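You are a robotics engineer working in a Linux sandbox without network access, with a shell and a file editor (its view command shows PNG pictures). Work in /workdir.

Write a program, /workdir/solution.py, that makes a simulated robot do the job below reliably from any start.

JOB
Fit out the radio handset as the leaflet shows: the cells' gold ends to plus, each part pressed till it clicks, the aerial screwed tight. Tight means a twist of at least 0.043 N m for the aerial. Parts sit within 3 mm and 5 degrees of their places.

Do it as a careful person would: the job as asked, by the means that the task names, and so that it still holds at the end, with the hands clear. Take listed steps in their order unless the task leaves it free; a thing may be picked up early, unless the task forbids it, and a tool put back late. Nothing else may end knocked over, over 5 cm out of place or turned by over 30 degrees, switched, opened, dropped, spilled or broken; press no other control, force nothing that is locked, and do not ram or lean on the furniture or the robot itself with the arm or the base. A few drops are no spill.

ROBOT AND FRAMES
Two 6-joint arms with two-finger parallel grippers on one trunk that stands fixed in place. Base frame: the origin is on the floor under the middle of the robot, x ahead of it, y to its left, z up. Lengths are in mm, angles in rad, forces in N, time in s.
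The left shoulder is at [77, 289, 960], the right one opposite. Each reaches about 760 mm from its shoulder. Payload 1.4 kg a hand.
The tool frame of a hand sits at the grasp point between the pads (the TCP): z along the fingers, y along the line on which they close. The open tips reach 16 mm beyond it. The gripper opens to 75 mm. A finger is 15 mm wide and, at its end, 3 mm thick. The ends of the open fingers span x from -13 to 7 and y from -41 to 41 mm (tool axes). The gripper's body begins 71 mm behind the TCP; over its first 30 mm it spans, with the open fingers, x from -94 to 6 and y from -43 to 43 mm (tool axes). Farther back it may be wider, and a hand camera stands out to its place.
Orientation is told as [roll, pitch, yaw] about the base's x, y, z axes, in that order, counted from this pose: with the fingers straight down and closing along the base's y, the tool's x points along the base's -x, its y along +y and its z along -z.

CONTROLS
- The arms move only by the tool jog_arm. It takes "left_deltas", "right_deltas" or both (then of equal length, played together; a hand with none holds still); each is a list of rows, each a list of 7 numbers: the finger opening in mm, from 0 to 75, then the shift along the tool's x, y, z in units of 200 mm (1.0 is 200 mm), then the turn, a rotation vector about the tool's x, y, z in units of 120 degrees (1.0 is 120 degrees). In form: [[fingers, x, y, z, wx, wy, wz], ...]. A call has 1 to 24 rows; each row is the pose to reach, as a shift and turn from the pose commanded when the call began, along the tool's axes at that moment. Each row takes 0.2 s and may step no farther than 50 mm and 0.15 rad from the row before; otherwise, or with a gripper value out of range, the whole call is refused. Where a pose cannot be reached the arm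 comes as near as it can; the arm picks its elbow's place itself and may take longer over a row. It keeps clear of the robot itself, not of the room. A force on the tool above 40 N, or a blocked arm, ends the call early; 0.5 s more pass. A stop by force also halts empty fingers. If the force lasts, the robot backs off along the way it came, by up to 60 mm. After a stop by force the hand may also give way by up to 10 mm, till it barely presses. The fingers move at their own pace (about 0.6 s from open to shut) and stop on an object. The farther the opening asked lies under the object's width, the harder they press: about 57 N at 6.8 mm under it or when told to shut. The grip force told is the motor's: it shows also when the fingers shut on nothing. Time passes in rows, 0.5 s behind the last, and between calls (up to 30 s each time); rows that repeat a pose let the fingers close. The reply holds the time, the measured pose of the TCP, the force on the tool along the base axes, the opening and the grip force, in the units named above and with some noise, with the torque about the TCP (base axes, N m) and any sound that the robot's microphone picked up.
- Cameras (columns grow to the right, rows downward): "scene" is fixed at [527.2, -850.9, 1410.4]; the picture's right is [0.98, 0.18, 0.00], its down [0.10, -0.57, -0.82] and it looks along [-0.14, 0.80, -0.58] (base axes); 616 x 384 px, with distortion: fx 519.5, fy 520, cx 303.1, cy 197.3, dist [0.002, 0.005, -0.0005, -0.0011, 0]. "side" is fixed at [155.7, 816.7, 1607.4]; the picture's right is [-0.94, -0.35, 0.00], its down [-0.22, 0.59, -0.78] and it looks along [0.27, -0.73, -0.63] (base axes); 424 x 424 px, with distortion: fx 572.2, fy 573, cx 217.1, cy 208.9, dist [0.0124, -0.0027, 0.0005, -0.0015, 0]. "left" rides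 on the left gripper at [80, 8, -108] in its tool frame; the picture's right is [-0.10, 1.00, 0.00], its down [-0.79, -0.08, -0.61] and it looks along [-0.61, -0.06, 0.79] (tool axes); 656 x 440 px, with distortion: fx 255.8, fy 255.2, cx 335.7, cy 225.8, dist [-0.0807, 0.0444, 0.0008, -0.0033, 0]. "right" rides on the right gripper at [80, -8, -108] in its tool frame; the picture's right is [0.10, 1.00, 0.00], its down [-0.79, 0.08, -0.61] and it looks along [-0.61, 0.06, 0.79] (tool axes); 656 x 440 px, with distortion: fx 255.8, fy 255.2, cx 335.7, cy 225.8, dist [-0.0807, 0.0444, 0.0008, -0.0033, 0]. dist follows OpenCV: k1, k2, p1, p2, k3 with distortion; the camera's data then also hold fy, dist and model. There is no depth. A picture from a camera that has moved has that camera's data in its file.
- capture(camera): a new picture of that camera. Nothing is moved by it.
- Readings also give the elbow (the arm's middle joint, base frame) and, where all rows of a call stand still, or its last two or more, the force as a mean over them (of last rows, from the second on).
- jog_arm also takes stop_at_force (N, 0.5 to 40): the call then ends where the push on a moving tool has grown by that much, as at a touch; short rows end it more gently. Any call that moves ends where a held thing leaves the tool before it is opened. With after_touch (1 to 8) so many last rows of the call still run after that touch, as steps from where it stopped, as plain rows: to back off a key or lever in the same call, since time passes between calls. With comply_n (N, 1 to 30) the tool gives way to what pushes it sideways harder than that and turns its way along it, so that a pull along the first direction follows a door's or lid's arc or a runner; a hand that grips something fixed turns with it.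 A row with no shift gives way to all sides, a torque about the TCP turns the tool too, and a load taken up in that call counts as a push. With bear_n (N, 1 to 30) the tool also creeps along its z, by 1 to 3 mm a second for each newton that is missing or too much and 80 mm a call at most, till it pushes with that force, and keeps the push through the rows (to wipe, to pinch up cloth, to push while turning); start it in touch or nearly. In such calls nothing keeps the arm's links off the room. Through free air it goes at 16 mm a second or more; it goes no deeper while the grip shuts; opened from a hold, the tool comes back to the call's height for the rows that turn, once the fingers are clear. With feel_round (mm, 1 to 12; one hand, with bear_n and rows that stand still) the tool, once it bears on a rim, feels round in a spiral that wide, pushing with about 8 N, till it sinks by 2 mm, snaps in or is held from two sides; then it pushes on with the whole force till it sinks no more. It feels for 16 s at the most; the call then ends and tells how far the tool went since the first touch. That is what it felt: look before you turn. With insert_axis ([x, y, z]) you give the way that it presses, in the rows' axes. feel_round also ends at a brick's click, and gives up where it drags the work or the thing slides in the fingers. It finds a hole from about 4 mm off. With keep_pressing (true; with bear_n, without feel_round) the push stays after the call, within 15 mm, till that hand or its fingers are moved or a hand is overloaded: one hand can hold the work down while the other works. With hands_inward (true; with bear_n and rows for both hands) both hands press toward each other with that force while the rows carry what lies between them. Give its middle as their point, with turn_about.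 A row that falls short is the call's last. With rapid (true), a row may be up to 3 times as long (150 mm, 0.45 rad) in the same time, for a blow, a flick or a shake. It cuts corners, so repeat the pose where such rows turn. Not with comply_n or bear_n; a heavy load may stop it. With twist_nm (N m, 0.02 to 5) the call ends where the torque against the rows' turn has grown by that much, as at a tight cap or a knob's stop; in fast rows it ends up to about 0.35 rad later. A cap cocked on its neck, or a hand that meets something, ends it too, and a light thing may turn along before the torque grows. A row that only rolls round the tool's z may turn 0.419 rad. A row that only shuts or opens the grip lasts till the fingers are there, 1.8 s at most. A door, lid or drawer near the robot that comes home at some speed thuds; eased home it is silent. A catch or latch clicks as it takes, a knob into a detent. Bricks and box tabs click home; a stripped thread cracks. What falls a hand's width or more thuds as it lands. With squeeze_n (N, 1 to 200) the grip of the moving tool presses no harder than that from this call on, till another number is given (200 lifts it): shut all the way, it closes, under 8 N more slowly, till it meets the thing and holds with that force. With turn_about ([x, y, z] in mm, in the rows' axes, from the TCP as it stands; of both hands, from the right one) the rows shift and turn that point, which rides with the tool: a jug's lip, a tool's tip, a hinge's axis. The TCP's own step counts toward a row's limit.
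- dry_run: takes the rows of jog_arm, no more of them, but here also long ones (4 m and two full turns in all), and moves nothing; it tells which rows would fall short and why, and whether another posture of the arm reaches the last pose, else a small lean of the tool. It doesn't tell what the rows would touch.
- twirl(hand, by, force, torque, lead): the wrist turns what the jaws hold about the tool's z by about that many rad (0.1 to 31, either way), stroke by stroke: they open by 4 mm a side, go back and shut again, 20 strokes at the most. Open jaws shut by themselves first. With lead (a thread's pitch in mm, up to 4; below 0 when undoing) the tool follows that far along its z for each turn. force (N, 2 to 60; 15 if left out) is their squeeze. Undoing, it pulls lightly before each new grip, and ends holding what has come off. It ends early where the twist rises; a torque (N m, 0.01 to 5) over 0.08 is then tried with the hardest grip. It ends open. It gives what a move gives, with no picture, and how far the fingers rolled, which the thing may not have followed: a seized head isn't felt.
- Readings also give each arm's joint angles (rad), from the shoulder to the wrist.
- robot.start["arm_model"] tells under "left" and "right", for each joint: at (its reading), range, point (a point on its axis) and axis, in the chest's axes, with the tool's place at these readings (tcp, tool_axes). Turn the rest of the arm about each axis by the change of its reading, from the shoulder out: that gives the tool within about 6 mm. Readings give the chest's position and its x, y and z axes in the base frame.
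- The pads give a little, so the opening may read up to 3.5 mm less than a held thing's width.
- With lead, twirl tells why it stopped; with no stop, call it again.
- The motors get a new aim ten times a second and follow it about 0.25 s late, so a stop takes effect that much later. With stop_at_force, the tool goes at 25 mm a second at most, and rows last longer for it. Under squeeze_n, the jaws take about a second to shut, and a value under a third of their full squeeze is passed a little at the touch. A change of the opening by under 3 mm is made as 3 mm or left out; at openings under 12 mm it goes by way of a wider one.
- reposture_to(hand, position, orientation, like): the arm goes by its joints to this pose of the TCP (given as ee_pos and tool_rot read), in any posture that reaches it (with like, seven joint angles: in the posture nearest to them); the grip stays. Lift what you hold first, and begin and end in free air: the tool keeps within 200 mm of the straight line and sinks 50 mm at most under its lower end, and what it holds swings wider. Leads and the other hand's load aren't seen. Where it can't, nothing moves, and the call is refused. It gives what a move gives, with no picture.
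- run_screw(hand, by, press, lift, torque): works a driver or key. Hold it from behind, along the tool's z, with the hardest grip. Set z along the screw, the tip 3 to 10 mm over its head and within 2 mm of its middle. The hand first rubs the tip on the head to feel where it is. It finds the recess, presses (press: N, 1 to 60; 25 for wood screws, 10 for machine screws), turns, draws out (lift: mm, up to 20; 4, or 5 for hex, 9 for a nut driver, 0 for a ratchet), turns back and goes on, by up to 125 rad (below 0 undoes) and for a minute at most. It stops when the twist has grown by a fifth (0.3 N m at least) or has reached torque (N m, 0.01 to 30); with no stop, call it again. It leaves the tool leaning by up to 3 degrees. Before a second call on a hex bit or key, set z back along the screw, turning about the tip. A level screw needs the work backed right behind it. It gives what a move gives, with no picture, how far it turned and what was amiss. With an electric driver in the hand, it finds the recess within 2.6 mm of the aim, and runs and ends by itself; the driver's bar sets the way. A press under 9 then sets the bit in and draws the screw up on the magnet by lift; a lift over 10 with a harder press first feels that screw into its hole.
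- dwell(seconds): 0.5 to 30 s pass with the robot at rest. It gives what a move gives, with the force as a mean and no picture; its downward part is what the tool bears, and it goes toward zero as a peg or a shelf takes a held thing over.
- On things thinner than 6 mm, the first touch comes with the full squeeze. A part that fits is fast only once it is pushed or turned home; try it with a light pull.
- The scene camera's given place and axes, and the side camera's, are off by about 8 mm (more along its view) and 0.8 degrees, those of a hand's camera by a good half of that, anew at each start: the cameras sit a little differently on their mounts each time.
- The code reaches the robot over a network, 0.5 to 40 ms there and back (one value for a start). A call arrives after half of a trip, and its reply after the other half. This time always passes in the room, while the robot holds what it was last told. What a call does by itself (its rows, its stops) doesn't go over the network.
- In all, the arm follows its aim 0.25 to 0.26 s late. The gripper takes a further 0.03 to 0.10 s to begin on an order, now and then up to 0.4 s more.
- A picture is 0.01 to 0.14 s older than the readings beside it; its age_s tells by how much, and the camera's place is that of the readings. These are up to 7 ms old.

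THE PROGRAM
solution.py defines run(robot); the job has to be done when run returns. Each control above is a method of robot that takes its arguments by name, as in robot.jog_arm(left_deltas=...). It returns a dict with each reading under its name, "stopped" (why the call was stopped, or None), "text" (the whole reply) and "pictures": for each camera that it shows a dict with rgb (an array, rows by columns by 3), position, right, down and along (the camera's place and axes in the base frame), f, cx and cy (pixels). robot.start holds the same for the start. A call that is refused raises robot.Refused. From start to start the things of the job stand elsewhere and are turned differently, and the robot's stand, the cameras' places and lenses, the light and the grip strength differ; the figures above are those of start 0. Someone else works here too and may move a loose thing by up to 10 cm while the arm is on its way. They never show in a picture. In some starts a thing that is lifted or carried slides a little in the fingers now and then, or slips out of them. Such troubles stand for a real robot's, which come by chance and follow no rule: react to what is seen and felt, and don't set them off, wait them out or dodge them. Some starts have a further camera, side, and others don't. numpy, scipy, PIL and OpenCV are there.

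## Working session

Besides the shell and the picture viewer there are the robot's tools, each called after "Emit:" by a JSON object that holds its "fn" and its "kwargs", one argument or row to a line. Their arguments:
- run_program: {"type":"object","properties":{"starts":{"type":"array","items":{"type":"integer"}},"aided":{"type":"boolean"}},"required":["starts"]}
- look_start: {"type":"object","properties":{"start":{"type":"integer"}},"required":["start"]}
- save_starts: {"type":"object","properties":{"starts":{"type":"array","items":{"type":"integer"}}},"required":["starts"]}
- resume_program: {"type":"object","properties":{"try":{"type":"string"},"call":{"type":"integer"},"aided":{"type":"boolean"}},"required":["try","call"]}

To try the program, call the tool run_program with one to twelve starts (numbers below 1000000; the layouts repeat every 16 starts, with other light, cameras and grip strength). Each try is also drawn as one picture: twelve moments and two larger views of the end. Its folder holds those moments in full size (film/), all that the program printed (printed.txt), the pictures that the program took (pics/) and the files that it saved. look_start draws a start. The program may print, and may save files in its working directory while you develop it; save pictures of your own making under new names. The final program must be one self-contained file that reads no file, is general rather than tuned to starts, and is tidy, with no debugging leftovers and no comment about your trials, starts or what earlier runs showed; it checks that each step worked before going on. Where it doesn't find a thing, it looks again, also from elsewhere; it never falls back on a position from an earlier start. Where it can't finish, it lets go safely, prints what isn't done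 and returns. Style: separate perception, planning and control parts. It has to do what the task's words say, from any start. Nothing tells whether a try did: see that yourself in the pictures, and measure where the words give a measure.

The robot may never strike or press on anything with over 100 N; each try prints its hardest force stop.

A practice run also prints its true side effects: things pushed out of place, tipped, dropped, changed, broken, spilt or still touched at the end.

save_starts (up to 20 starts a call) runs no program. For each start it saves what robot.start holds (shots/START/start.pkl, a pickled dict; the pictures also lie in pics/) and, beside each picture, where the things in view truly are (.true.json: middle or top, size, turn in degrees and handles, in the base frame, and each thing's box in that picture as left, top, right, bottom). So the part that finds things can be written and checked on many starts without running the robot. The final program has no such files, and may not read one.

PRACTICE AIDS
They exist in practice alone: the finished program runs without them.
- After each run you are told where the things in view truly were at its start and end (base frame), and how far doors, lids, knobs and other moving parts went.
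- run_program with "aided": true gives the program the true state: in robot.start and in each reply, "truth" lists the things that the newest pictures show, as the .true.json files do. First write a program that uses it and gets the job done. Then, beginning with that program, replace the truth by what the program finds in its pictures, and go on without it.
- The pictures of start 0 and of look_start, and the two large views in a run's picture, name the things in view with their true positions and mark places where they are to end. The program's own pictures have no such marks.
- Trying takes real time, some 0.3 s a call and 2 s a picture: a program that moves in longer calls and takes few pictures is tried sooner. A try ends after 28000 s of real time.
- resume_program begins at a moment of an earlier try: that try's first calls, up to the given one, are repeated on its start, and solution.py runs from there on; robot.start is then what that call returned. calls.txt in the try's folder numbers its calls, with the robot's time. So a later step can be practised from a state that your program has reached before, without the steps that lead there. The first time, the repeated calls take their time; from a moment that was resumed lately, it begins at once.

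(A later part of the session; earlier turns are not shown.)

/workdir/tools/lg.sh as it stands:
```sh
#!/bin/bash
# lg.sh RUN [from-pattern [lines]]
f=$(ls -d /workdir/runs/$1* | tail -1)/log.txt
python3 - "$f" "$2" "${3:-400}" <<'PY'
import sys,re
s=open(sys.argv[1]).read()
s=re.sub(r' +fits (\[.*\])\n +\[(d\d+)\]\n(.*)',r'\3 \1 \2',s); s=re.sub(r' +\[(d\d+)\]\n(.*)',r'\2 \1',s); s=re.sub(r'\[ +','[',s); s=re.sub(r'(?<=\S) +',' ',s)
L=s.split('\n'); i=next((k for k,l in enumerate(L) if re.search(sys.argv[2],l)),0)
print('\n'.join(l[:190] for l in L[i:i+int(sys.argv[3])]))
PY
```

```bash
cd /workdir && tools/lg.sh 038_start9 'take blue' 330 | grep -v ' trim \|sunk\|lowered' | cut -c1-150 | head -150
```

```text
  take blue knob left cost 1.2 lean 0 skew 0.0 opening 38 [499.1 96.9 749.3]
      path gaps 15 15 30 | 26
    part [3.3 0.1 -0.0 0.0 0.0 0.4] d035
    part [0.4 0.9 0.0 -0.0 -0.0 0.2] d036
    width 15.9 of 17.5 [0.8 -0.2 -0.5 0.1 -0.0 0.0]
    held False [0.1 0.1 0.2] [0.0 -0.1 -0.0] w 15.9 [1.0, 0.84, 0.84, 0.84] d037
  @277 
  deliver blue knob seat lean -0 [422.9 -18.2 811.4]
      path gaps 40 27 37 | 27
    held False [0.2 -0.2 0.2] [0.1 -0.2 -0.0] w 15.9 [0.7, 0.59, 0.59, 0.55] d038
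    handset moved [-0.6 0.6 1.1 0.1 0.2 0.3]
    held None [0.0 0.0 0.0] [0.0 0.0 0.0] w 15.9 [0.0, -0.15, -0.15, -0.15] d039
    handset moved [0.6 0.8 -1.5 -0.1 0.0 0.0]
    trimmed [-2.3 2.1 19.7 0.6 0.2 -0.2] [-1.3 0.9 -0.4] w 15.9 
    try 0 0 height 9.1
    held None [0.0 0.0 0.0] [0.0 0.0 0.0] w 16.2 [0.0, -0.15, -0.15, -0.15] d040
    handset moved [0.2 0.0 0.0 0.0 0.0 -0.1]
    trimmed [-2.5 0.7 16.1 -0.0 0.3 0.1] [-0.3 -0.4 0.0] w 16.2 
    try 1.3 0 height 9.2
    held None [0.0 0.0 0.0] [0.0 0.0 0.0] w 16.2 [0.0, -0.15, -0.15, -0.15] d041
    handset moved [0.2 -0.1 0.2 0.1 -0.1 0.1]
    trimmed [-0.2 2.2 15.9 -0.1 0.0 -0.0] [-0.9 0.9 0.3] w 16.2 
    try -1.3 0 height 9.0
    held None [0.0 0.0 0.0] [0.0 0.0 0.0] w 16.2 [0.0, -0.15, -0.15, -0.15] d042
    handset moved [-0.1 0.2 -0.2 -0.1 0.0 -0.0]
    trimmed [-0.5 0.7 16.4 0.1 -0.0 -0.1] [0.1 -0.2 0.4] w 16.2 
    try 0 1.2 height 8.9
    held None [0.0 0.0 0.0] [0.0 0.0 0.0] w 16.2 [0.0, -0.15, -0.15, -0.15] d043
    handset moved [0.0 0.0 -0.1 -0.0 0.1 0.0]
    trimmed [-2.6 3.2 18.3 0.0 0.2 -0.3] [-0.1 0.4 0.2] w 16.2 
    try 0 -1.2 height 9.1
    held None [0.0 0.0 0.0] [0.0 0.0 0.0] w 16.2 [0.0, -0.15, -0.15, -0.15] d044
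    handset moved [0.0 -0.0 0.0 -0.0 -0.0 -0.1]
    trimmed [-3.8 0.4 18.0 -0.3 0.2 0.1] [-1.4 1.4 -0.1] w 16.2 
    try 2.6 0 height 9.0
    held None [0.0 0.0 0.0] [0.0 0.0 0.0] w 16.2 [0.0, -0.15, -0.15, -0.15] d045
    handset moved [-0.1 0.2 -0.1 0.0 0.0 0.0]
    trimmed [0.8 3.0 16.8 0.2 -0.0 -0.3] [-2.2 1.7 -0.1] w 16.2 
    try -2.6 0 height 9.2
    held None [0.0 0.0 0.0] [0.0 0.0 0.0] w 16.2 [0.0, -0.15, -0.15, -0.15] d046
    handset moved [-0.1 -0.1 0.5 0.0 0.0 -0.0]
    trimmed [-2.5 0.0 17.4 -0.1 0.2 -0.1] [-1.6 0.6 -0.1] w 16.2 
    try 1.5 1.5 height 8.6
    held None [0.0 0.0 0.0] [0.0 0.0 0.0] w 16.2 [0.0, -0.15, -0.15, -0.15] d047
    handset moved [0.1 0.3 -0.3 -0.0 -0.1 -0.1]
    trimmed [-1.6 4.0 18.6 0.2 0.1 0.1] [-1.9 1.5 0.1] w 16.2 
    try -1.5 -1.5 height 8.5
    held None [0.0 0.0 0.0] [0.0 0.0 0.0] w 16.2 [0.0, -0.15, -0.15, -0.15] d048
    handset moved [-0.2 -0.3 0.2 -0.0 0.0 0.1]
    trimmed [-3.4 2.4 17.7 0.0 -0.0 -0.4] [-1.6 1.6 0.2] w 16.2 
    try 1.5 -1.5 height 8.7
    held None [0.0 0.0 0.0] [0.0 0.0 0.0] w 16.2 [0.0, -0.15, -0.15, -0.15] d049
    handset moved [0.6 0.0 0.0 -0.0 0.0 -0.0]
    trimmed [0.9 0.6 19.8 -0.4 -0.1 0.1] [-2.9 2.2 -0.1] w 16.2 
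    try -1.5 1.5 height 8.7
    held None [0.0 0.0 0.0] [0.0 0.0 0.0] w 16.2 [0.0, -0.15, -0.15, -0.15] d050
    handset moved [-0.5 0.3 0.1 0.1 -0.0 -0.0]
    trimmed [-4.6 -0.8 15.3 -0.2 0.4 0.1] [-1.4 1.2 -0.1] w 16.2 
    try 4 0 height 8.3
    held None [0.0 0.0 0.0] [0.0 0.0 0.0] w 16.2 [0.0, -0.15, -0.15, -0.15] d051
    handset moved [0.3 -0.1 0.1 -0.2 0.0 0.0]
    trimmed [1.8 4.3 17.2 0.2 -0.1 0.0] [-1.9 1.2 -0.3] w 16.2 
    try -4 0 height 8.4
  TROUBLE the blue knob does not enter its seat clock 934.0
  @480 
  deliver blue knob relay lean -0 [400.0 149.9 765.3]
      path gaps 30 28 40 | 28
    held False [-0.5 0.1 -0.4] [-0.1 0.2 0.0] w 15.9 [1.0, 0.85, 0.85, 0.85] d052
  @491 
  take blue knob left cost 1.2 lean 0 skew 0.0 opening 38 [399.9 148.9 749.7]
      path gaps 22 22 30 | 22
    part [1.1 -0.3 0.1 0.0 -0.0 -4.0] d053
    part [-0.8 0.6 -0.1 0.0 -0.0 0.1] d054
    width 15.9 of 17.5 [-0.9 1.1 0.7 0.1 -0.1 0.1]
    held False [-0.1 0.1 0.1] [-0.1 -0.3 -0.0] w 15.9 [0.82, 0.77, 0.77, 0.77] d055
  @500 
  deliver blue knob seat lean -0 [421.3 -21.2 810.1]
      path gaps 40 25 37 | 25
    held False [-0.0 -0.0 0.0] [-0.0 -0.0 -0.0] w 15.9 [1.0, 0.84, 0.84, 0.84] d056
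    handset moved [-0.0 -1.3 -0.4 -0.0 0.1 -0.0]
    held False [0.2 0.0 0.0] [0.1 0.3 0.0] w 15.9 [1.0, 0.85, 0.85, 0.85] d057
    handset moved [0.1 0.2 0.2 -0.0 -0.1 -0.0]
    trimmed [-1.6 2.6 17.3 0.1 0.1 0.2] [-1.5 2.1 -0.2] w 15.9 
    try 0 0 height 9.7
    held False [-0.0 0.0 -0.0] [-0.0 -0.0 0.0] w 15.9 [1.0, 0.85, 0.85, 0.85] d058
    handset moved [0.1 0.1 -0.0 -0.1 0.0 0.0]
    trimmed [-0.0 2.9 17.1 0.7 -0.2 0.0] [-1.3 1.9 0.3] w 15.9 
    try 1.3 0 height 9.5
    held False [0.1 -0.1 -0.0] [0.1 0.0 -0.0] w 15.9 [1.0, 0.85, 0.85, 0.85] d059
    handset moved [-0.2 -0.0 -0.2 -0.0 -0.0 0.0]
    trimmed [-2.5 1.4 16.0 0.2 0.2 -0.2] [0.1 0.1 0.1] w 15.9 
    try -1.3 0 height 9.7
    held False [-0.0 0.0 0.0] [-0.0 -0.0 0.0] w 15.9 [1.0, 0.85, 0.85, 0.85] d060
    handset moved [-0.0 0.0 0.2 0.0 -0.1 -0.1]
    trimmed [-1.7 3.0 17.3 0.3 -0.2 0.2] [-0.3 0.4 -0.0] w 15.9 
    try 0 1.2 height 9.4
    held False [-0.1 -0.0 -0.1] [-0.0 -0.0 0.0] w 15.9 [1.0, 0.85, 0.85, 0.85] d061
    handset moved [0.3 0.1 -0.3 0.1 -0.0 -0.1]
    trimmed [-0.1 0.7 16.5 0.2 -0.1 0.0] [-0.2 0.3 0.3] w 15.9 
    try 0 -1.2 height 9.8
    held False [-0.1 0.1 -0.0] [-0.0 -0.0 0.0] w 15.9 [1.0, 0.85, 0.85, 0.85] d062
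    handset moved [0.0 0.1 -0.1 0.0 -0.0 0.1]
    trimmed [0.6 3.9 18.1 0.6 0.2 0.2] [-0.9 1.2 0.3] w 15.9 
    try 2.6 0 height 9.6
    held False [0.2 -0.2 0.0] [0.1 0.1 -0.0] w 15.9 [1.0, 0.85, 0.85, 0.85] d063
    handset moved [-0.2 -0.2 0.0 -0.1 0.1 0.0]
    trimmed [-3.7 0.2 16.0 0.0 -0.1 -0.1] [-1.6 1.6 -0.2] w 15.9 
    try -2.6 0 height 1.7
    10 [0.9 0.3 0.1 -0.5 -1.1 -0.2] [-1.7 1.7 7.8] w 15.9 
    16 [1.6 1.0 -1.5 -0.4 -1.3 -0.3] [1.0 -2.2 15.7] w 15.9 
    22 [2.4 1.2 -4.6 -0.3 -1.6 -0.3] [1.2 -1.2 20.4] w 15.9 snap
FITTED blue knob clock 1185.5
  @612 
      path gaps 17 17 40 | 17
  take aerial right cost 3.2 lean 30 skew 0.0 opening 34 [642.7 -146.7 797.6]
      path gaps 40 40 40 | 40
    part [1.4 -1.6 0.5 -0.2 -0.0 -1.0] d064
    part [0.3 0.2 0.4 -0.0 0.0 -0.2] d065
    width 13.5 of 14.5 [0.8 0.2 -0.0 -0.3 0.0 -0.1]
    held False [-0.1 0.1 -0.3] [-0.0 0.3 0.0] w 13.5 [1.0, 0.84, 0.84, 0.84] d066
  @623 
  deliver aerial seat lean 30 [482.5 -59.8 802.6]
      path gaps 13 13 36 | 23
    held None [0.0 0.0 0.0] [0.0 0.0 0.0] w 13.5 [0.0, -0.15, -0.15, -0.15] d067
    handset moved [-1.2 -0.7 1.3 -0.2 -0.0 -0.0]
    held None [0.0 0.0 0.0] [0.0 0.0 0.0] w 13.5 [0.0, -0.15, -0.15, -0.15] d068
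    handset moved [0.2 0.1 0.2 0.0 -0.1 -0.1]
    trimmed [-1.9 -0.8 12.9 -0.1 0.0 -0.1] [-2.0 -0.5 -0.0] w 13.5 
    try 0 0 height 2.7
  @657 
  screw right angle 97 lean 28
      path gaps 4 4 9 | 26
    handset moved [-0.1 0.2 -0.5 0.1 0.1 0.1]
    handset moved [-0.0 -0.1 0.3 -0.1 -0.1 -0.0]
    stroke 1 w 27.5 turned -97.3 [70.0 20.0 40.0] [-4.1 -3.7 0.0] q [79.1 39.6] lag [11 22 -16 16 21 16] off [-0.5 0.2 16.6] 
    handset moved [-0.5 -0.6 -0.2 -0.1 0.0 -0.0]
    stroke 2 w 13.8 turned -97.3 [30.0 10.0 70.0] [-3.9 -4.3 4.7] q [77.8 40.5] lag [12 45 1 29 3 18] off [1.5 1.2 14.7] 
    handset moved [-0.3 0.3 0.1 0.0 0.1 0.2]
    stroke 3 w 13.8 turned -97.1 [-20.0 -40.0 50.0] [-3.9 -4.0 4.4] q [78.3 40.0] lag [10 48 -7 39 0 22] off [1.1 1.2 16.0] 
    handset moved [-0.2 0.1 0.0 -0.0 -0.0 0.1]
```

```bash
cd /workdir && cat tools/mo.py; python3 tools/mo.py 038_start9 'd0[356][789]*' 3 0.9 350 150 1000 750; ls runs/038_start9/d0[356][789]*.jpg
```

```text
import sys,glob,cv2,numpy as np
# mo.py run pattern ncols [scale] [x0 y0 x1 y1]
run=sorted(glob.glob('/workdir/runs/%s*'%sys.argv[1]))[-1]; fs=sorted(f for p in sys.argv[2].split(',') for f in glob.glob(run+'/'+p+'.[pj][np]g')); n=int(sys.argv[3]); s=float(sys.argv[4]) if len(sys.argv)>4 else .5
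ims=[]
for f in fs:
    m=cv2.imread(f)
    if len(sys.argv)>5: x0,y0,x1,y1=map(int,sys.argv[5:9]); m=m[y0:y1,x0:x1]
    m=cv2.resize(m,None,fx=s,fy=s,interpolation=cv2.INTER_AREA); cv2.putText(m,f.split('/')[-1][:-4],(4,14),0,.45,(0,0,255),1); ims.append(m)
h,w=max(m.shape[0] for m in ims),max(m.shape[1] for m in ims); ims=[cv2.copyMakeBorder(m,0,h-m.shape[0],0,w-m.shape[1],0) for m in ims]
ims+=[ims[0]*0]*(-len(ims)%n); cv2.imwrite('/workdir/tmp/a.png',np.vstack([np.hstack(ims[k:k+n]) for k in range(0,len(ims),n)]))
runs/038_start9/d037_held.jpg
runs/038_start9/d038_held.jpg
runs/038_start9/d039_held.jpg
runs/038_start9/d057_held.jpg
runs/038_start9/d058_held.jpg
runs/038_start9/d059_held.jpg
runs/038_start9/d067_held.jpg
runs/038_start9/d068_held.jpg
```

View /workdir/tmp/a.png

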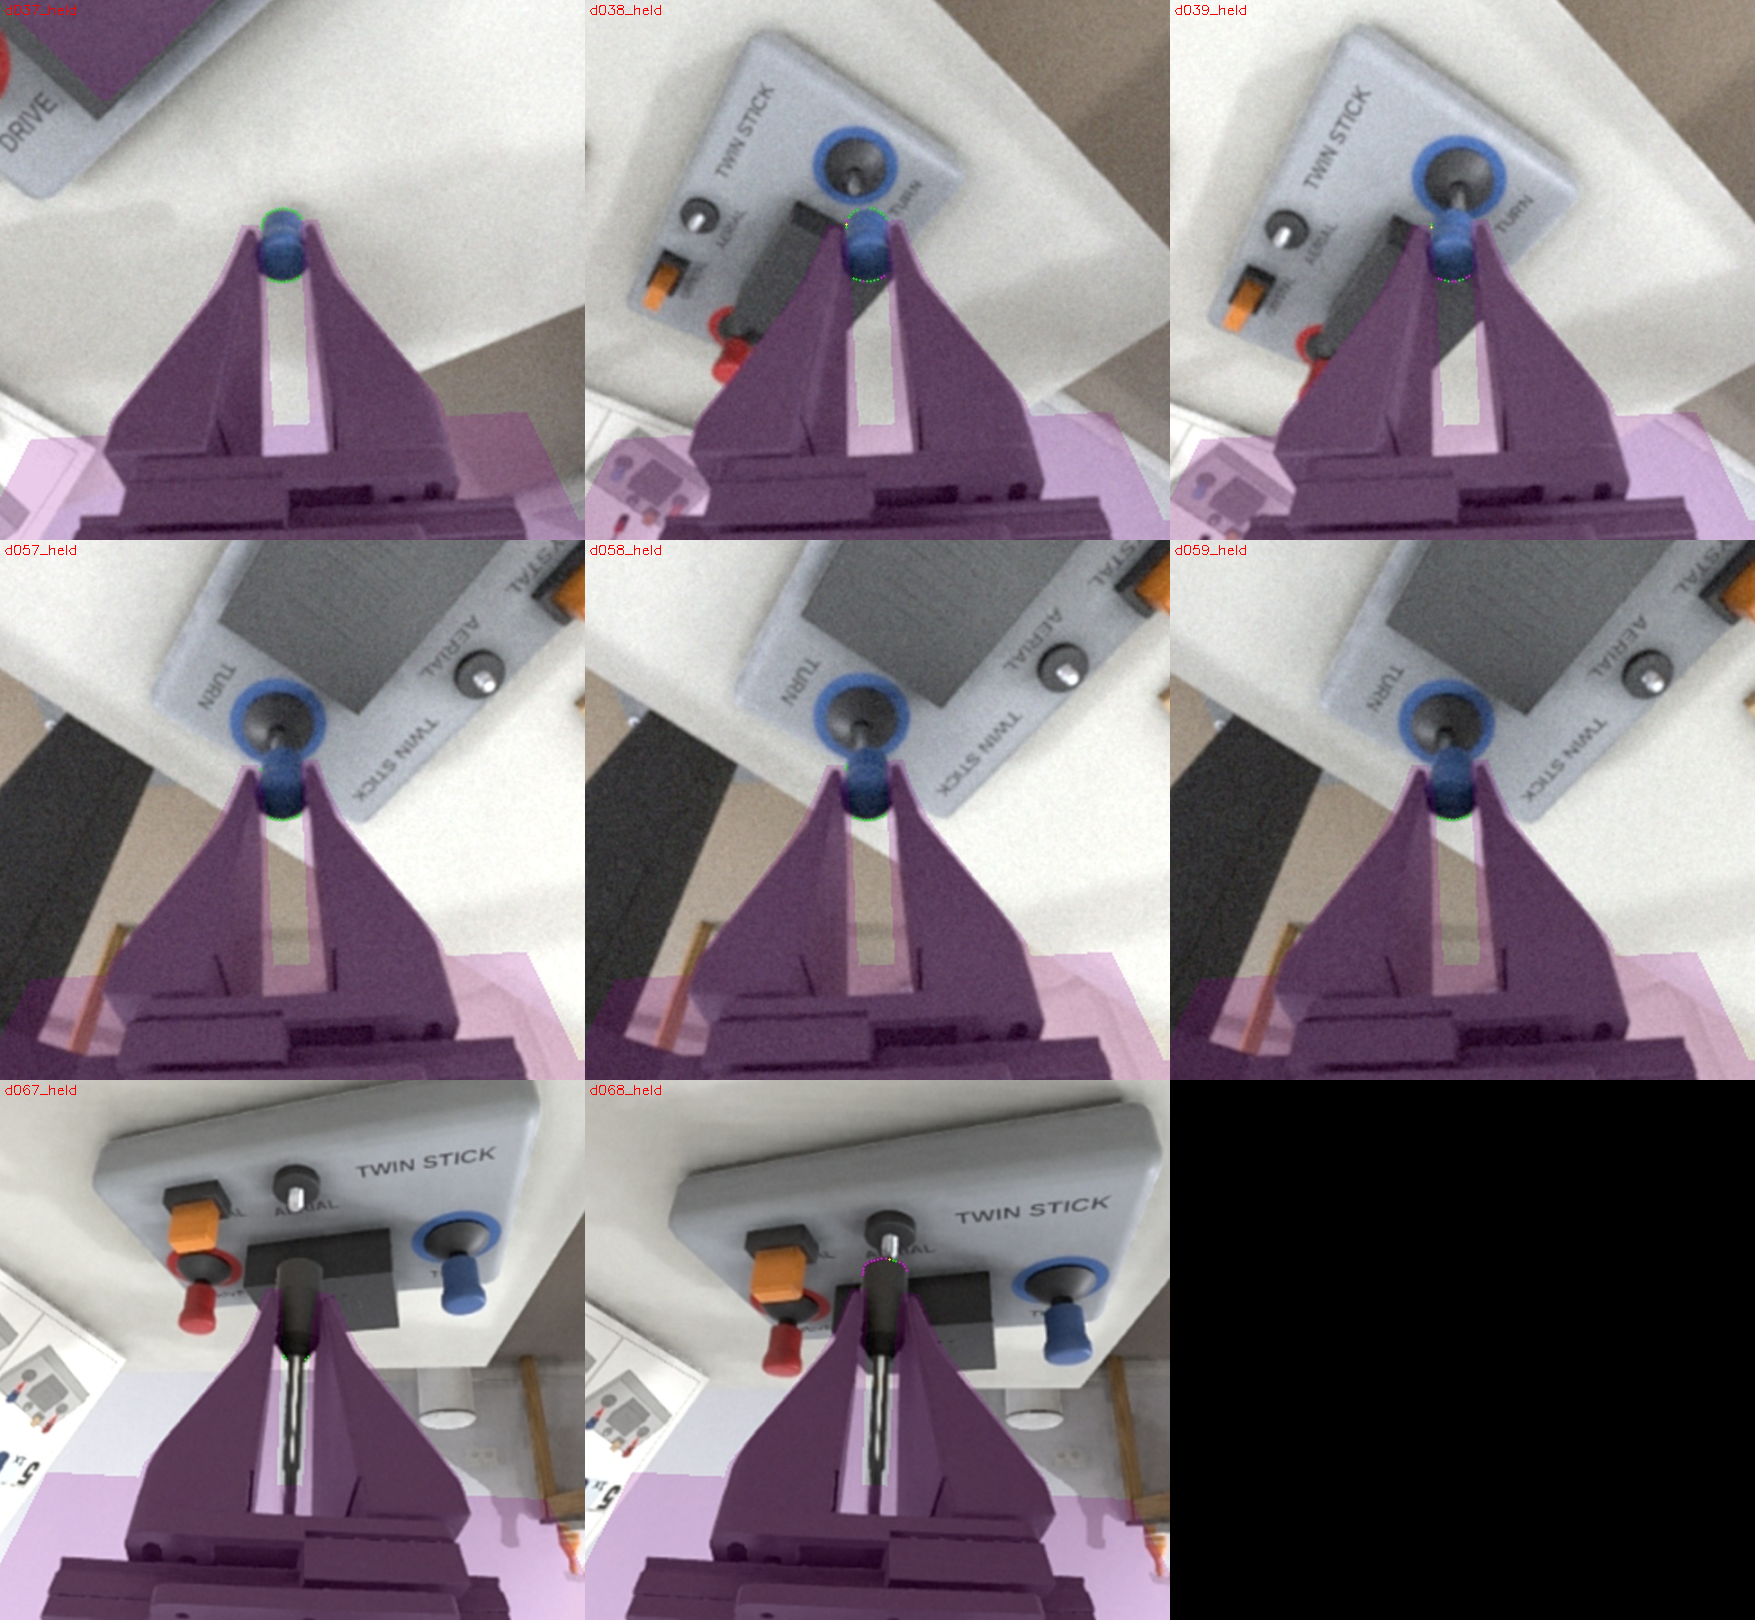

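```bash
cd /workdir && cat src/21_handset.py src/25_calibration.py; tools/lg.sh 038_start9 'take blue' 330 | grep  'sunk\|lowered\|try' | cut -c1-100 | tail -24
```

```text
# ======================================================================================
# Perception: the handset. Its frame lies on the table under its middle, with x toward the
# blue stick and y toward the aerial.
# ======================================================================================

FACE = 30.0
RINGS = {"red": np.array([-60.0, -8.0, FACE]), "blue": np.array([60.0, -8.0, FACE])}
RING_PLACES = np.array(list(RINGS.values()))
RING_RADIUS = 18.92
RING_TINT = {"red": np.float32([1.0, -0.5, -0.5]), "blue": np.float32([-0.8, -0.2, 1.0])}
# text, middle, width and height of the lettering on the face
WORDS = (("CRYSTAL", -40.08, 28.47, 30.2, 5.3), ("AERIAL", -0.18, 25.48, 27.4, 5.5),
         ("TWIN", 33.10, 40.14, 21.0, 6.0), ("STICK", 58.66, 40.21, 24.4, 6.1),
         ("DRIVE", -60.29, -35.81, 22.6, 5.7), ("TURN", 59.48, -35.81, 20.8, 5.4))
PRINT_STEP = 0.4


def face_grid(x, y, columns, rows):
    """Points of the face in a patch of so many steps to each side of (x, y)."""
    u, v = np.meshgrid(np.arange(-columns, columns + 1), np.arange(rows, -rows - 1, -1))
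    return np.stack([x + PRINT_STEP * u, y + PRINT_STEP * v, np.full(u.shape, FACE)], -1)


@functools.cache
def lettering(text, width, height):
    """How dark lettering of this size looks, with a small border round it."""
    sheet = np.zeros((200, 160 * len(text)), np.uint8)
    cv2.putText(sheet, text, (20, 150), cv2.FONT_HERSHEY_DUPLEX, 4, 255, 14, cv2.LINE_AA)
    left, top, wide, high = cv2.boundingRect(sheet)
    scale = np.array([wide / width, -high / height])
    sheet = cv2.GaussianBlur(sheet.astype(np.float32), (0, 0), 0.3 * scale[0], sigmaY=-0.3 * scale[1])
    grid = face_grid(0, 0, int((width / 2 + 1.5) / PRINT_STEP), int((height / 2 + 1.5) / PRINT_STEP))
    return -View.sample(sheet, grid[..., :2] * scale + (left + wide / 2 - 0.5, top + high / 2 - 0.5))


def find_words(view, to_camera, reach):
    """Places on the face and pixels of the words that show within reach mm of where they should."""
    places, pixels, margin = [], [], int(reach / PRINT_STEP) + 2
    for text, x, y, width, height in WORDS:
        pattern = lettering(text, width, height)
        grid = view.pixels(apply(to_camera, face_grid(x, y, pattern.shape[1] // 2 + margin,
                                                      pattern.shape[0] // 2 + margin)))
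        zoom = [np.linalg.norm(np.diff(grid, axis=a), axis=-1).mean() for a in (1, 0)]
        letters = grid[margin:-margin, margin:-margin]
        if min(zoom) < 0.16 or not view.inside(letters, 0).all() or view.sample(view.hidden, letters).mean() > 50:
            continue
        pattern = cv2.GaussianBlur(pattern, (0, 0), 0.9 / zoom[0], sigmaY=0.9 / zoom[1])
        score = cv2.matchTemplate(view.sample(view.grey, grid), pattern, cv2.TM_CCOEFF_NORMED)
        _, best, _, (column, row) = cv2.minMaxLoc(score)
        if best > 0.7 and 0 < column < 2 * margin and 0 < row < 2 * margin:
            du = column + peak_offset(*score[row, column - 1:column + 2]) - margin
            dv = row + peak_offset(*score[row - 1:row + 2, column]) - margin
            places.append((x, y, FACE))
            pixels.append(view.pixels(apply(to_camera, (x + du * PRINT_STEP, y - dv * PRINT_STEP, FACE))))
    return np.reshape(places, (-1, 3)), np.reshape(pixels, (-1, 2))


def find_ring_edges(view, to_camera, reach):
    """Places, pixels and outward directions in the picture of points on the coloured rings' rims."""
    angles = np.linspace(0, 2 * np.pi, 32, endpoint=False)
    spokes = np.stack([np.cos(angles), np.sin(angles), 0 * angles], -1)
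    radii = RING_RADIUS + np.arange(-reach - 2.4, reach + 2.5, 0.2)
    rows, found = np.arange(len(angles)), []
    for colour, middle in RINGS.items():
        grid = view.pixels(apply(to_camera, middle + spokes[:, None] * radii[:, None]))
        rgb = ndimage.gaussian_filter1d(view.sample(view.rgb, grid), 2.5, axis=1)
        tint, grey = rgb @ RING_TINT[colour], rgb.min(-1)
        fall = -np.gradient(tint, axis=1)
        at = 12 + fall[:, 12:-12].argmax(1)
        inner, outer = tint[rows, at - 10], tint[rows, at + 10]
        good = ((inner - outer > 0.12) & (outer < 0.5 * inner) & (grey[rows, at + 10] > 1.2 * grey[rows, at - 10])
                & (at > 12) & (at < len(radii) - 13) & view.inside(grid).all(1)
                & (view.sample(view.hidden, grid)[rows, at] == 0))
        radius = radii[at] + 0.2 * np.clip(peak_offset(*(fall[rows, at + k] for k in (-1, 0, 1))), -1, 1)
        places = middle + RING_RADIUS * spokes
        along = view.pixels(apply(to_camera, places + np.cross(Z, spokes))) - view.pixels(apply(to_camera, places))
        found.append(np.hstack([places, view.pixels(apply(to_camera, middle + radius[:, None] * spokes)),
                                unit(along[:, ::-1] * (1, -1))])[good])
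    return np.split(np.vstack(found), (3, 5), axis=1)


def track_handset(view, camera, doubt):
    """Refines a camera's pose in the handset's frame, which may be off by doubt mm.

    Returns the pose and the information on its twist, or None if too little of the face shows."""
    prior, x = spread([2 * doubt] * 3, [doubt / 100] * 3), np.zeros(6)
    for reach in (doubt, max(doubt / 2, 2.5), 2.0, 1.5):
        to_camera = inverse(camera @ twist(x))
        words, word_pixels = find_words(view, to_camera, reach)
        rim, rim_pixels, outward = find_ring_edges(view, to_camera, reach)
        if 6 * len(words) + len(rim) < 20:
            return None

        def residuals(xs):
            shown = view.pixels(apply(inverse(camera @ twist(xs)), np.vstack([words, rim])))
            return np.hstack([(shown[:, :len(words)] - word_pixels).reshape(len(xs), -1) / 0.25,
                              ((shown[:, len(words):] - rim_pixels) * outward).sum(-1) / 0.5])

        x, information, errors = robust_fit(residuals, x, [0.01] * 3 + [1e-4] * 3, prior)
    words_met = (np.abs(errors[:2 * len(words)]).reshape(-1, 2).max(1) < 3).sum()
    rim_met = (np.abs(errors[2 * len(words):]) < 2).sum()
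    if words_met < 1 or 6 * words_met + rim_met < max(26, 0.6 * (6 * len(words) + len(rim))):
        return None
    return camera @ twist(x), information


def ring_blobs(view, colour):
    """Middle pixels and long radii of the blobs of a colour that surround something dark."""
    mask = view.mask(colour)
    blobs = []
    for contour in cv2.findContours(mask, cv2.RETR_EXTERNAL, cv2.CHAIN_APPROX_NONE)[0]:
        hull = cv2.convexHull(contour)
        if len(hull) >= 6 and cv2.contourArea(hull) > 80:
            filled = cv2.fillConvexPoly(np.zeros_like(mask), hull, 1) > 0
            if 0.2 < mask[filled].mean() / 255 < 0.85:
                middle, axes, _ = cv2.fitEllipse(hull)
                blobs.append((middle, max(axes) / 2))
    return blobs


def find_handset(view):
    """Searches the whole picture; returns what track_handset does, for a handset that lies flat."""
    for (red, red_size), (blue, blue_size) in itertools.product(ring_blobs(view, "red"), ring_blobs(view, "blue")):
        rays = view.rays([red, blue]) @ view.pose[:3, :3].T
        if unit(rays)[:, 2].max() > -0.25:
            continue
        rays /= -rays[:, 2:]
        span = rays[1] - rays[0]
        rays *= np.linalg.norm(RINGS["blue"] - RINGS["red"]) / max(np.linalg.norm(span), 1e-6)
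        radii = np.array([red_size, blue_size]) * (rays @ view.pose[:3, 2]) / view.focal[0]
        if (np.abs(np.log(radii / RING_RADIUS)) > 0.45).any():
            continue
        handset = (pose(position=view.pose[:3, 3] + rays[0]) @ turn(Z, np.arctan2(span[1], span[0]))
                   @ pose(position=-RINGS["red"]))
        found = track_handset(view, inverse(handset) @ view.pose, 7.0)
        if found and tilt_of(view.pose @ inverse(found[0])) < 0.2:
            return found
    return None


# ======================================================================================
# Perception: where the hands truly are
# ======================================================================================

BACKLASH = np.array([3.4, 1.0, 0.3, 0.8, 1.8, 1.1]) / 1000
WRIST_SAG = 0.009
# the end of the finger on the tool's +y side, with y counted from its pad
FINGER_END = np.array([[6.1, 0.1, 15.3], [6.1, 2.9, 15.3], [-4.9, 0.1, 15.3], [-18.5, 0.1, 0.0],
                       [7.0, 0.1, -13.0], [7.0, 7.2, -13.0]])


class ArmModel:
    """Turns an arm's motor angles into the true poses of its tool and camera."""

    # how large the errors of the joints' zeros, of the camera's mount and of the arm's base tend to be
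    DOUBTS = ([0.025, 0.012, 0.012, 0.05, 0.05, 0.06] + [4, 4, 4, 0.007, 0.007, 0.007]
              + [2, 2, 2, 0.012, 0.012, 1e-5])

    def __init__(self, side, told_mount, errors=np.zeros(18)):
        foot = pose(position=ARM_BASE * (1, SIDES[side], 1))
        self.side, self.told_mount, self.errors, self.zeros = side, told_mount, errors, errors[..., :6]
        self.mount = told_mount @ twist(errors[..., 6:12])
        self.base = foot @ twist(errors[..., 12:]) @ inverse(foot)

    @staticmethod
    def bending(q, drive):
        """How far the links lie from their motors, which last drove them in these directions."""
        sag = WRIST_SAG * np.sin(q[..., 1:4].sum(-1, keepdims=True)) * np.eye(6)[3]
        return sag - BACKLASH * drive

    def joints(self, motors, drive):
        return motors + self.zeros + self.bending(motors, drive)

    def motors(self, joints, drive=0.0):
        return joints - self.zeros - self.bending(joints, drive)

    def tool(self, joints):
        return self.base @ forward(self.side, joints)

    def camera(self, motors, drive):
        return self.tool(self.joints(motors, drive)) @ self.mount

    def solve(self, tool):
        return backward(self.side, inverse(self.base) @ tool)

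    def room(self, joints):
        return joint_room(self.motors(joints))


# a posture, and the camera's pose toward the handset with the information on it
Sighting = collections.namedtuple("Sighting", "side motors drive camera information")


def weigher(information, sigmas):
    """Matrix that scales an error to standard deviations, given further independent noise."""
    return np.linalg.cholesky(np.linalg.inv(np.linalg.inv(information + 1e-6 * np.eye(6))
                                            + np.diag(np.square(sigmas)))).T


def measure_mount(views, mount, opening):
    """The tool's pose in its camera's frame by the finger ends in the views, and the information on it."""
    view = views[0].repainted(np.percentile([view.rgb for view in views], 70, axis=0))
    finger = FINGER_END + (0, opening / 2, 0)
    tool, met, information = fit_outline([view], [("black", finger), ("black", finger * (1, -1, 1))],
                                         inverse(mount), spread([5] * 3, [0.01] * 3), 8)
    return (tool, information) if met > 0.4 else None


def sight_handset(shots):
    return [Sighting(side, motors, drive, *found) for side, motors, drive, view in shots
            if (found := find_handset(view))]


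def mean_handset(models, sightings, table=None):
    """The pose of the handset, flat on the table, on which the sightings agree."""
    poses = np.array([models[s.side].camera(s.motors, s.drive) @ inverse(s.camera) for s in sightings])
    x, y, z = np.median(poses[:, :3, 3], 0)
    return shift(x, y, table or z) @ turn(Z, np.angle(np.exp(1j * heading_of(poses)).sum()))


def calibrate(models, sightings, fingers):
    """Fits the arms' errors to their views of the handset and of their own fingers.

    Returns the new models, the handset's pose and the typical misfit in standard deviations."""
    rough = mean_handset(models, sightings)
    sightings = [s._replace(information=weigher(s.information, [0.3] * 3 + [0.001] * 3)) for s in sightings]

    def unpack(xs):
        handset = rough @ pose(position=xs[..., :3]) @ turn(Z, xs[..., 3])
        return handset, {side: ArmModel(side, models[side].told_mount, xs[..., 4 + 18 * k:22 + 18 * k])
                         for k, side in enumerate(SIDES)}

    def residuals(xs):
        (handset, fitted), out = unpack(xs[:, None]), []
        for side, model in fitted.items():
            if seen := [np.array(column) for column in zip(*(s[1:] for s in sightings if s.side == side))]:
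                misfit = untwist(inverse(handset @ seen[2]) @ model.camera(*seen[:2]))
                out.append(seen[3] @ misfit[..., None])
            if fingers.get(side):
                tool, information = fingers[side]
                misfit = untwist(pose(position=-tool[:3, 3]) @ inverse(pose(tool[:3, :3]) @ model.mount))
                out.append(misfit @ weigher(information, [0.15] * 3 + [0.003] * 3).T)
        return np.hstack([errors.reshape(len(xs), -1) for errors in out])

    sigmas = np.array([50, 50, 50, 0.2] + 2 * ArmModel.DOUBTS)
    x, _, errors = robust_fit(residuals, 0 * sigmas, 1e-4 * sigmas, spread(sigmas), rounds=12)
    handset, fitted = unpack(x)
    return fitted, handset, np.percentile(np.abs(errors), 80)


def place_handset(view, camera, information, rough, table, doubt):
    """The pose of the handset in the frame of a view, from the camera's pose toward it and from
    its lying flat on the table within doubt mm of a rough pose."""
    weights = weigher(information, [0.02] * 3 + [1e-4] * 3)
    rough = shift(*rough[:2, 3], table) @ turn(Z, heading_of(rough))

    def residuals(xs):
        return untwist(inverse(rough @ twist(xs) @ camera) @ view.pose) @ weights.T

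    prior = spread([doubt, doubt, 0.8, 0.006, 0.006, doubt / 120])
    first = untwist(inverse(rough) @ view.pose @ inverse(camera))
    return rough @ twist(robust_fit(residuals, first, [0.01] * 3 + [1e-4] * 3, prior, rounds=5)[0])


    lowered [-0.6 1.7 9.7 -0.3 -0.3 0.2] [-5.3 5.2 2.5] w 15.9 
    sunk [-0.6 2.6 9.7 -0.4 0.4 -0.1] [1.9 -4.4 10.1] w 15.9 
    try 0 0 height 9.7
    lowered [0.9 1.9 9.7 0.0 -0.6 -0.1] [-4.2 5.8 3.0] w 15.9 
    sunk [1.4 2.8 9.5 -0.1 -0.4 -0.4] [0.4 -2.2 7.8] w 15.9 
    try 1.3 0 height 9.5
    lowered [-1.3 0.2 10.0 -0.4 -0.2 -0.2] [-5.3 4.9 3.0] w 15.9 
    sunk [-0.8 1.2 9.7 -0.3 0.2 -0.5] [0.3 -2.8 9.0] w 15.9 
    try -1.3 0 height 9.7
    lowered [-1.1 2.4 9.9 -0.1 -0.6 0.1] [-5.2 5.3 2.4] w 15.9 
    sunk [-1.4 3.0 9.4 -0.1 -0.2 -0.0] [1.5 -4.2 8.6] w 15.9 
    try 0 1.2 height 9.4
    lowered [1.0 -1.2 10.2 -0.4 -0.6 0.0] [-4.2 5.8 3.2] w 15.9 
    sunk [1.2 -0.0 9.8 -0.2 -0.2 -0.2] [1.5 -4.0 9.8] w 15.9 
    try 0 -1.2 height 9.8
    lowered [2.0 1.7 10.1 -0.2 -0.4 0.2] [-6.4 6.3 3.3] w 15.9 
    sunk [2.4 2.5 9.6 -0.4 0.1 -0.1] [0.7 -2.8 9.1] w 15.9 
    try 2.6 0 height 9.6
    lowered [-1.5 -1.9 5.8 -0.8 -0.8 -0.0] [-2.1 2.5 1.4] w 15.9 
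    sunk [-1.2 -0.9 1.7 -0.7 -0.7 -0.1] [0.7 -1.1 4.9] w 15.9 
    try -2.6 0 height 1.7
    lowered [-0.7 -0.4 8.0 0.1 -0.5 -0.1] [-4.6 -1.8 2.6] w 13.5 
    sunk [-0.8 -0.6 2.7 0.4 -0.6 0.0] [-0.5 -2.1 4.5] w 13.8 
    try 0 0 height 2.7
```

```bash
cd /workdir && cat src/20_view.py src/23_outline.py src/24_hand.py
```

```text
# ======================================================================================
# Perception: pictures
# ======================================================================================

# hue and its tolerance in degrees, range of saturation, range of brightness
COLOURS = {
    "red": (0, 13, 0.38, 1.0, 0.15, 9.0),
    "blue": (221, 16, 0.30, 1.0, 0.15, 9.0),
    "orange": (22, 6.5, 0.45, 1.0, 0.35, 9.0),
    "wood": (31, 6, 0.28, 0.60, 0.45, 9.0),
    "gold": (46, 10, 0.38, 1.0, 0.30, 9.0),
    "green": (138, 42, 0.11, 1.0, 0.12, 0.75),
    "black": (0, 180, 0.0, 0.25, 0.0, 0.47),
    "dark": (0, 180, 0.0, 1.0, 0.0, 0.50),
    "pale": (0, 180, 0.0, 0.16, 0.55, 9.0),
}


def white_of(picture):
    """The colour that bright, pale surfaces have in a picture."""
    sample = cv2.blur(np.asarray(picture["rgb"], np.float32), (5, 5))[::4, ::4].reshape(-1, 3)
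    level = sample.mean(-1)
    pale = (np.ptp(sample, axis=-1) < 0.35 * level) & (sample.max(-1) < 250)
    if pale.sum() > 100:
        sample, level = sample[pale], level[pale]
    return np.maximum(np.median(sample[level >= 0.6 * np.percentile(level, 97)], 0), 1.0)


class View:
    """A white-balanced picture, its lens, and the pose of the camera that took it."""

    def __init__(self, picture, white=None):
        self.focal = np.array([picture["f"], picture.get("fy", picture["f"])])
        self.centre = np.array([picture["cx"], picture["cy"]])
        self.dist = np.array(picture.get("dist", np.zeros(5)), float)
        axes = np.array([picture["right"], picture["down"], picture["along"]], float).T
        self.pose = pose(Rotation.from_matrix(axes).as_matrix(), picture["position"])
        self._paint(picture["rgb"] / (white_of(picture) if white is None else white))

    def _paint(self, rgb):
        self.rgb = np.float32(rgb)
        self.grey = self.rgb.mean(-1)
        self.hsv = np.moveaxis(cv2.cvtColor(cv2.GaussianBlur(self.rgb, (0, 0), 0.8), cv2.COLOR_RGB2HSV), -1, 0)
        self.hidden, self.lookalikes = np.zeros(self.grey.shape, np.uint8), {}
        self._masks, self._likenesses = {}, {}

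    def repainted(self, rgb):
        """Another picture through the same lens, in the camera's own frame."""
        other = self.placed(np.eye(4))
        other._paint(rgb)
        return other

    def placed(self, T):
        """The same view in a frame in which its camera has pose T."""
        other = copy.copy(self)
        other.pose = T
        return other

    def pixels(self, points):
        """Pixels of points given in the camera's frame."""
        k1, k2, p1, p2, k3 = self.dist
        x, y = np.moveaxis(np.clip(points[..., :2] / np.maximum(points[..., 2:], 1e-3), -3, 3), -1, 0)
        r2 = x * x + y * y
        gain = 1 + r2 * (k1 + r2 * (k2 + r2 * k3))
        return self.centre + self.focal * np.stack([x * gain + 2 * p1 * x * y + p2 * (r2 + 2 * x * x),
                                                    y * gain + 2 * p2 * x * y + p1 * (r2 + 2 * y * y)], -1)

    def project(self, points):
        return self.pixels(apply(inverse(self.pose), points))

    def rays(self, pixels):
        """Directions, in the camera's frame, in which these pixels look."""
        pixels = np.asarray(pixels, float)
        lens = np.array([[self.focal[0], 0, self.centre[0]], [0, self.focal[1], self.centre[1]], [0, 0, 1]])
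        flat = cv2.undistortPointsIter(pixels.reshape(-1, 1, 2), lens, self.dist, None, None, (3, 30, 1e-8))
        return np.concatenate([flat.reshape(pixels.shape), np.ones(pixels.shape[:-1] + (1,))], -1)

    def on_level(self, pixels, height):
        """Points at this height that the pixels show."""
        rays = self.rays(pixels) @ self.pose[:3, :3].T
        return self.pose[:3, 3] + rays * (height - self.pose[2, 3]) / np.minimum(rays[..., 2:], -1e-3)

    def inside(self, pixels, margin=2):
        size = np.array(self.grey.shape[::-1])
        return ((pixels >= margin) & (pixels <= size - 1 - margin)).all(-1)

    @staticmethod
    def sample(image, pixels):
        """Values of an image at a two-dimensional array of pixels."""
        return cv2.remap(image, pixels.astype(np.float32), None, cv2.INTER_LINEAR, borderMode=cv2.BORDER_REPLICATE)

    def mask(self, colour):
        """255 where the picture has this colour, else 0."""
        if colour not in self._masks:
            hue, width, dull, vivid, dark, bright = COLOURS[colour]
            h, s, v = self.hsv
            match = (np.abs((h - hue + 180) % 360 - 180) <= width) & (s >= dull) & (s <= vivid)
            match &= (v >= dark) & (v <= bright)
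            self._masks[colour] = np.uint8(255) * match
        return self._masks[colour]

    def likeness(self, colour):
        """How near each pixel comes to a colour, from 0 to 1, in shade as in light."""
        if colour not in self._likenesses:
            hue, width, dull, vivid, _, bright = COLOURS[colour]
            h, s, v = self.hsv
            self._likenesses[colour] = (ramp(np.abs((h - hue + 180) % 360 - 180), 1.8 * width, width)
                                        * ramp(s, 0.35 * dull - 0.01, 1.1 * dull) * ramp(s, 1.6 * vivid, vivid)
                                        * ramp(v, 1.6 * bright, 0.6 * bright))
        return self._likenesses[colour]

    def covered_by(self, solids):
        """255 where these convex solids show, or nearly."""
        cover = np.zeros_like(self.hidden)
        for points in solids:
            if apply(inverse(self.pose), points)[:, 2].min() > 10:
                cv2.fillConvexPoly(cover, cv2.convexHull(np.int32(np.round(self.project(points)))), 255)
        return cv2.dilate(cover, np.ones((5, 5), np.uint8))

    def hide(self, solids, lookalikes=()):
        """A copy of the view that is blind where these solids are, and blind to a colour where its lookalikes are."""
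        other = copy.copy(self)
        other.hidden = self.hidden | self.covered_by(solids)
        other.lookalikes = {colour: self.covered_by(alike) for colour, alike in lookalikes}
        return other

    def blind_to(self, colour):
        return self.hidden | self.lookalikes[colour] if colour in self.lookalikes else self.hidden


def ramp(values, none, full):
    return np.clip((values - none) / (full - none), 0, 1)


def peak_offset(before, top, after):
    """Where a parabola through three neighbouring values has its top."""
    return 0.5 * (before - after) / np.minimum(before - 2 * top + after, -1e-9)


# ======================================================================================
# Perception: outlines of the parts
# ======================================================================================

def lathe(*rings):
    """Points of a round solid about z, from the heights and radii of its rings."""
    angles = np.linspace(0, 2 * np.pi, 28, endpoint=False)
    return np.vstack([np.stack([r * np.cos(angles), r * np.sin(angles), np.full(len(angles), z)], -1)
                      for z, r in rings])


def block(*spans):
    """Corners of a box from its span along each axis."""
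    return np.array(list(itertools.product(*spans)), float)


def outline(view, T, pieces):
    """Points on the visible edges of convex pieces at pose T; a piece without a colour only hides others.

    Yields for each stretch its colour, the points in the part's frame, their pixels, and the directions in
    the picture in which the colour ends."""
    shown = [view.project(apply(T, points)) for _, points in pieces]
    corners = [cv2.convexHull(p.astype(np.float32), returnPoints=False)[:, 0] for p in shown]
    distances = [np.linalg.norm(apply(T, points.mean(0)) - view.pose[:3, 3]) for _, points in pieces]
    for index, (colour, points) in enumerate(pieces):
        if colour is None:
            continue
        ring = np.append(corners[index], corners[index][0])
        sides = np.diff(shown[index][ring], axis=0)
        run = np.append(0, np.cumsum(np.linalg.norm(sides, axis=1)))
        count = int(np.clip(run[-1] / 2, 12, 80))
        at = (np.arange(count) + 0.5) * run[-1] / count
        places = np.stack([np.interp(at, run, points[ring, k]) for k in range(3)], -1)
        outward = unit(sides[np.clip(np.searchsorted(run, at) - 1, 0, len(sides) - 1)][:, ::-1] * (1, -1))
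        pixels = view.project(apply(T, places))
        stretches = [[colour, 1, np.ones(count, bool)]]
        for other, (other_colour, _) in enumerate(pieces):
            if other != index:
                hull = shown[other][corners[other]].astype(np.float32)
                depth = np.array([cv2.pointPolygonTest(hull, p, True) for p in (pixels + 1.5 * outward).tolist()])
                stretches[0][2] &= depth < -1
                if other_colour not in (None, colour) and distances[other] > distances[index]:
                    stretches.append([other_colour, -1, depth > 2.5])
        for shade, sign, keep in stretches:
            keep = keep & view.inside(pixels, 4) & (view.sample(view.blind_to(shade), pixels[None])[0] == 0)
            if keep.any():
                yield shade, places[keep], pixels[keep], sign * outward[keep]


def edge_offsets(view, colour, pixels, outward, reach):
    """How far out from each pixel a patch of this colour ends; NaN where it does not nearby."""
    steps = np.arange(-reach - 2.5, reach + 2.6, 0.5)
    like = view.sample(view.likeness(colour), pixels[:, None] + outward[:, None] * steps[:, None])
    fall = (like[:, :-8] + like[:, 2:-6] - like[:, 6:-2] - like[:, 8:]) / 2
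    ends = (fall[:, 1:-1] > 0.2) & (fall[:, 1:-1] >= np.maximum(fall[:, :-2], fall[:, 2:]))
    middles = steps[5:-5]
    offsets, found = middles[(ends * fall[:, 1:-1] / (1 + (middles / reach) ** 2)).argmax(1)], ends.any(1)
    window = np.linspace(-2.5, 2.5, 11)
    for _ in range(3):
        rgb = view.sample(view.rgb, pixels[:, None] + outward[:, None] * (offsets[:, None] + window)[..., None])
        beyond = rgb[:, -2:].mean(1, keepdims=True)
        contrast = rgb[:, :2].mean(1, keepdims=True) - beyond
        strength = np.maximum((contrast ** 2).sum(-1), 1e-6)
        share = np.clip(((rgb - beyond) * contrast).sum(-1) / strength, 0, 1)
        offsets = offsets + 5.5 * (share.mean(1) - 0.5)
    return np.where(found & (strength[:, 0] > 0.03), offsets, np.nan)


def fit_outline(views, pieces, guess, prior, reach, slack=0.01):
    """Moves a part from a guessed pose till its outline meets the edges in the views.

    prior is the information on a twist in the axes of the views' frame, about the part's origin;
    reach is how many mm the guess may be off, slack by how many the views may disagree. Returns
    the pose, the share of the outline that met an edge less the share that lies within a larger
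    patch, and the information gained."""
    anchor = pose(position=guess[:3, 3])
    zooms = [view.focal[0] / np.linalg.norm(view.pose[:3, 3] - guess[:3, 3]) for view in views]
    # each view has a shift of its own, and a swelling of its outlines
    prior = linalg.block_diag(prior, spread(*[(slack * zoom, slack * zoom, 0.4) for zoom in zooms]))

    def moved(xs):
        return anchor @ twist(xs[..., :6]) @ inverse(anchor) @ guess

    x = np.zeros(len(prior))
    for millimetres in (reach, reach / 2, 1.5, 1.0):
        edges, sought, spilt = [], 0, 0
        for index, (view, zoom) in enumerate(zip(views, zooms)):
            own = slice(6 + 3 * index, 8 + 3 * index)
            for colour, places, pixels, outward in outline(view, moved(x), pieces):
                pixels = pixels + x[own]
                offsets = edge_offsets(view, colour, pixels, outward, np.ceil(max(2.0, millimetres * zoom)))
                good = ~np.isnan(offsets)
                edges.append((view, own, places[good], (pixels + offsets[:, None] * outward)[good], outward[good]))
                sought += len(good)
                spilt += (view.sample(view.mask(colour), (pixels + 3 * outward)[None])[0][~good] > 127).sum()
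        if sum(len(edge[2]) for edge in edges) < 8:
            return guess, 0.0, np.zeros((6, 6))

        def residuals(xs):
            poses = moved(xs)
            return np.hstack([((view.project(apply(poses, places)) + xs[:, None, own] - pixels) * outward).sum(-1)
                              + xs[:, None, own.stop] for view, own, places, pixels, outward in edges]) / 0.6

        steps = [0.01] * 3 + [1e-4] * 3 + [0.01] * (len(x) - 6)
        x, information, errors = robust_fit(residuals, x, steps, prior, rounds=3)
    match = ((np.abs(errors) < 2.1).sum() - spilt) / sought
    return moved(x), match, information[:6, :6]


# ======================================================================================
# Perception: the hand's own shape, in the tool's frame
# ======================================================================================

TIP = 15.3
# sections of a finger: z, x of its back and of its front, thickness
FINGER = np.array([[TIP, -4.9, 6.1, 2.9], [0.0, -18.5, 6.5, 5.0], [-13.0, -29.0, 7.0, 7.4], [-20.0, -35.0, 7.0, 9.8],
                   [-38.0, -55.0, 7.0, 17.0], [-55.0, -88.0, 7.0, 24.0], [-71.0, -90.0, 7.0, 24.5]])
PALM = block((-94, 8), (-47, 47), (-101, -60))


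def hand_mask(view, mount, opening, margin=2):
    """255 where the hand fills the picture of its own camera."""
    mask = np.zeros(view.grey.shape, np.uint8)
    sections = [block((back, front), (opening / 2, opening / 2 + thick), (z,)) for z, back, front, thick in FINGER]
    solids = [np.vstack(pair) * (1, sign, 1) for pair in itertools.pairwise(sections) for sign in (1, -1)]
    for solid in solids + [PALM]:
        corners = view.pixels(apply(inverse(mount), solid))
        cv2.fillConvexPoly(mask, cv2.convexHull(np.int32(np.round(corners))), 255)
    mask[int(corners[:, 1].min()) + 60:] = 255
    return cv2.dilate(mask, np.ones((2 * margin + 1,) * 2, np.uint8))
```

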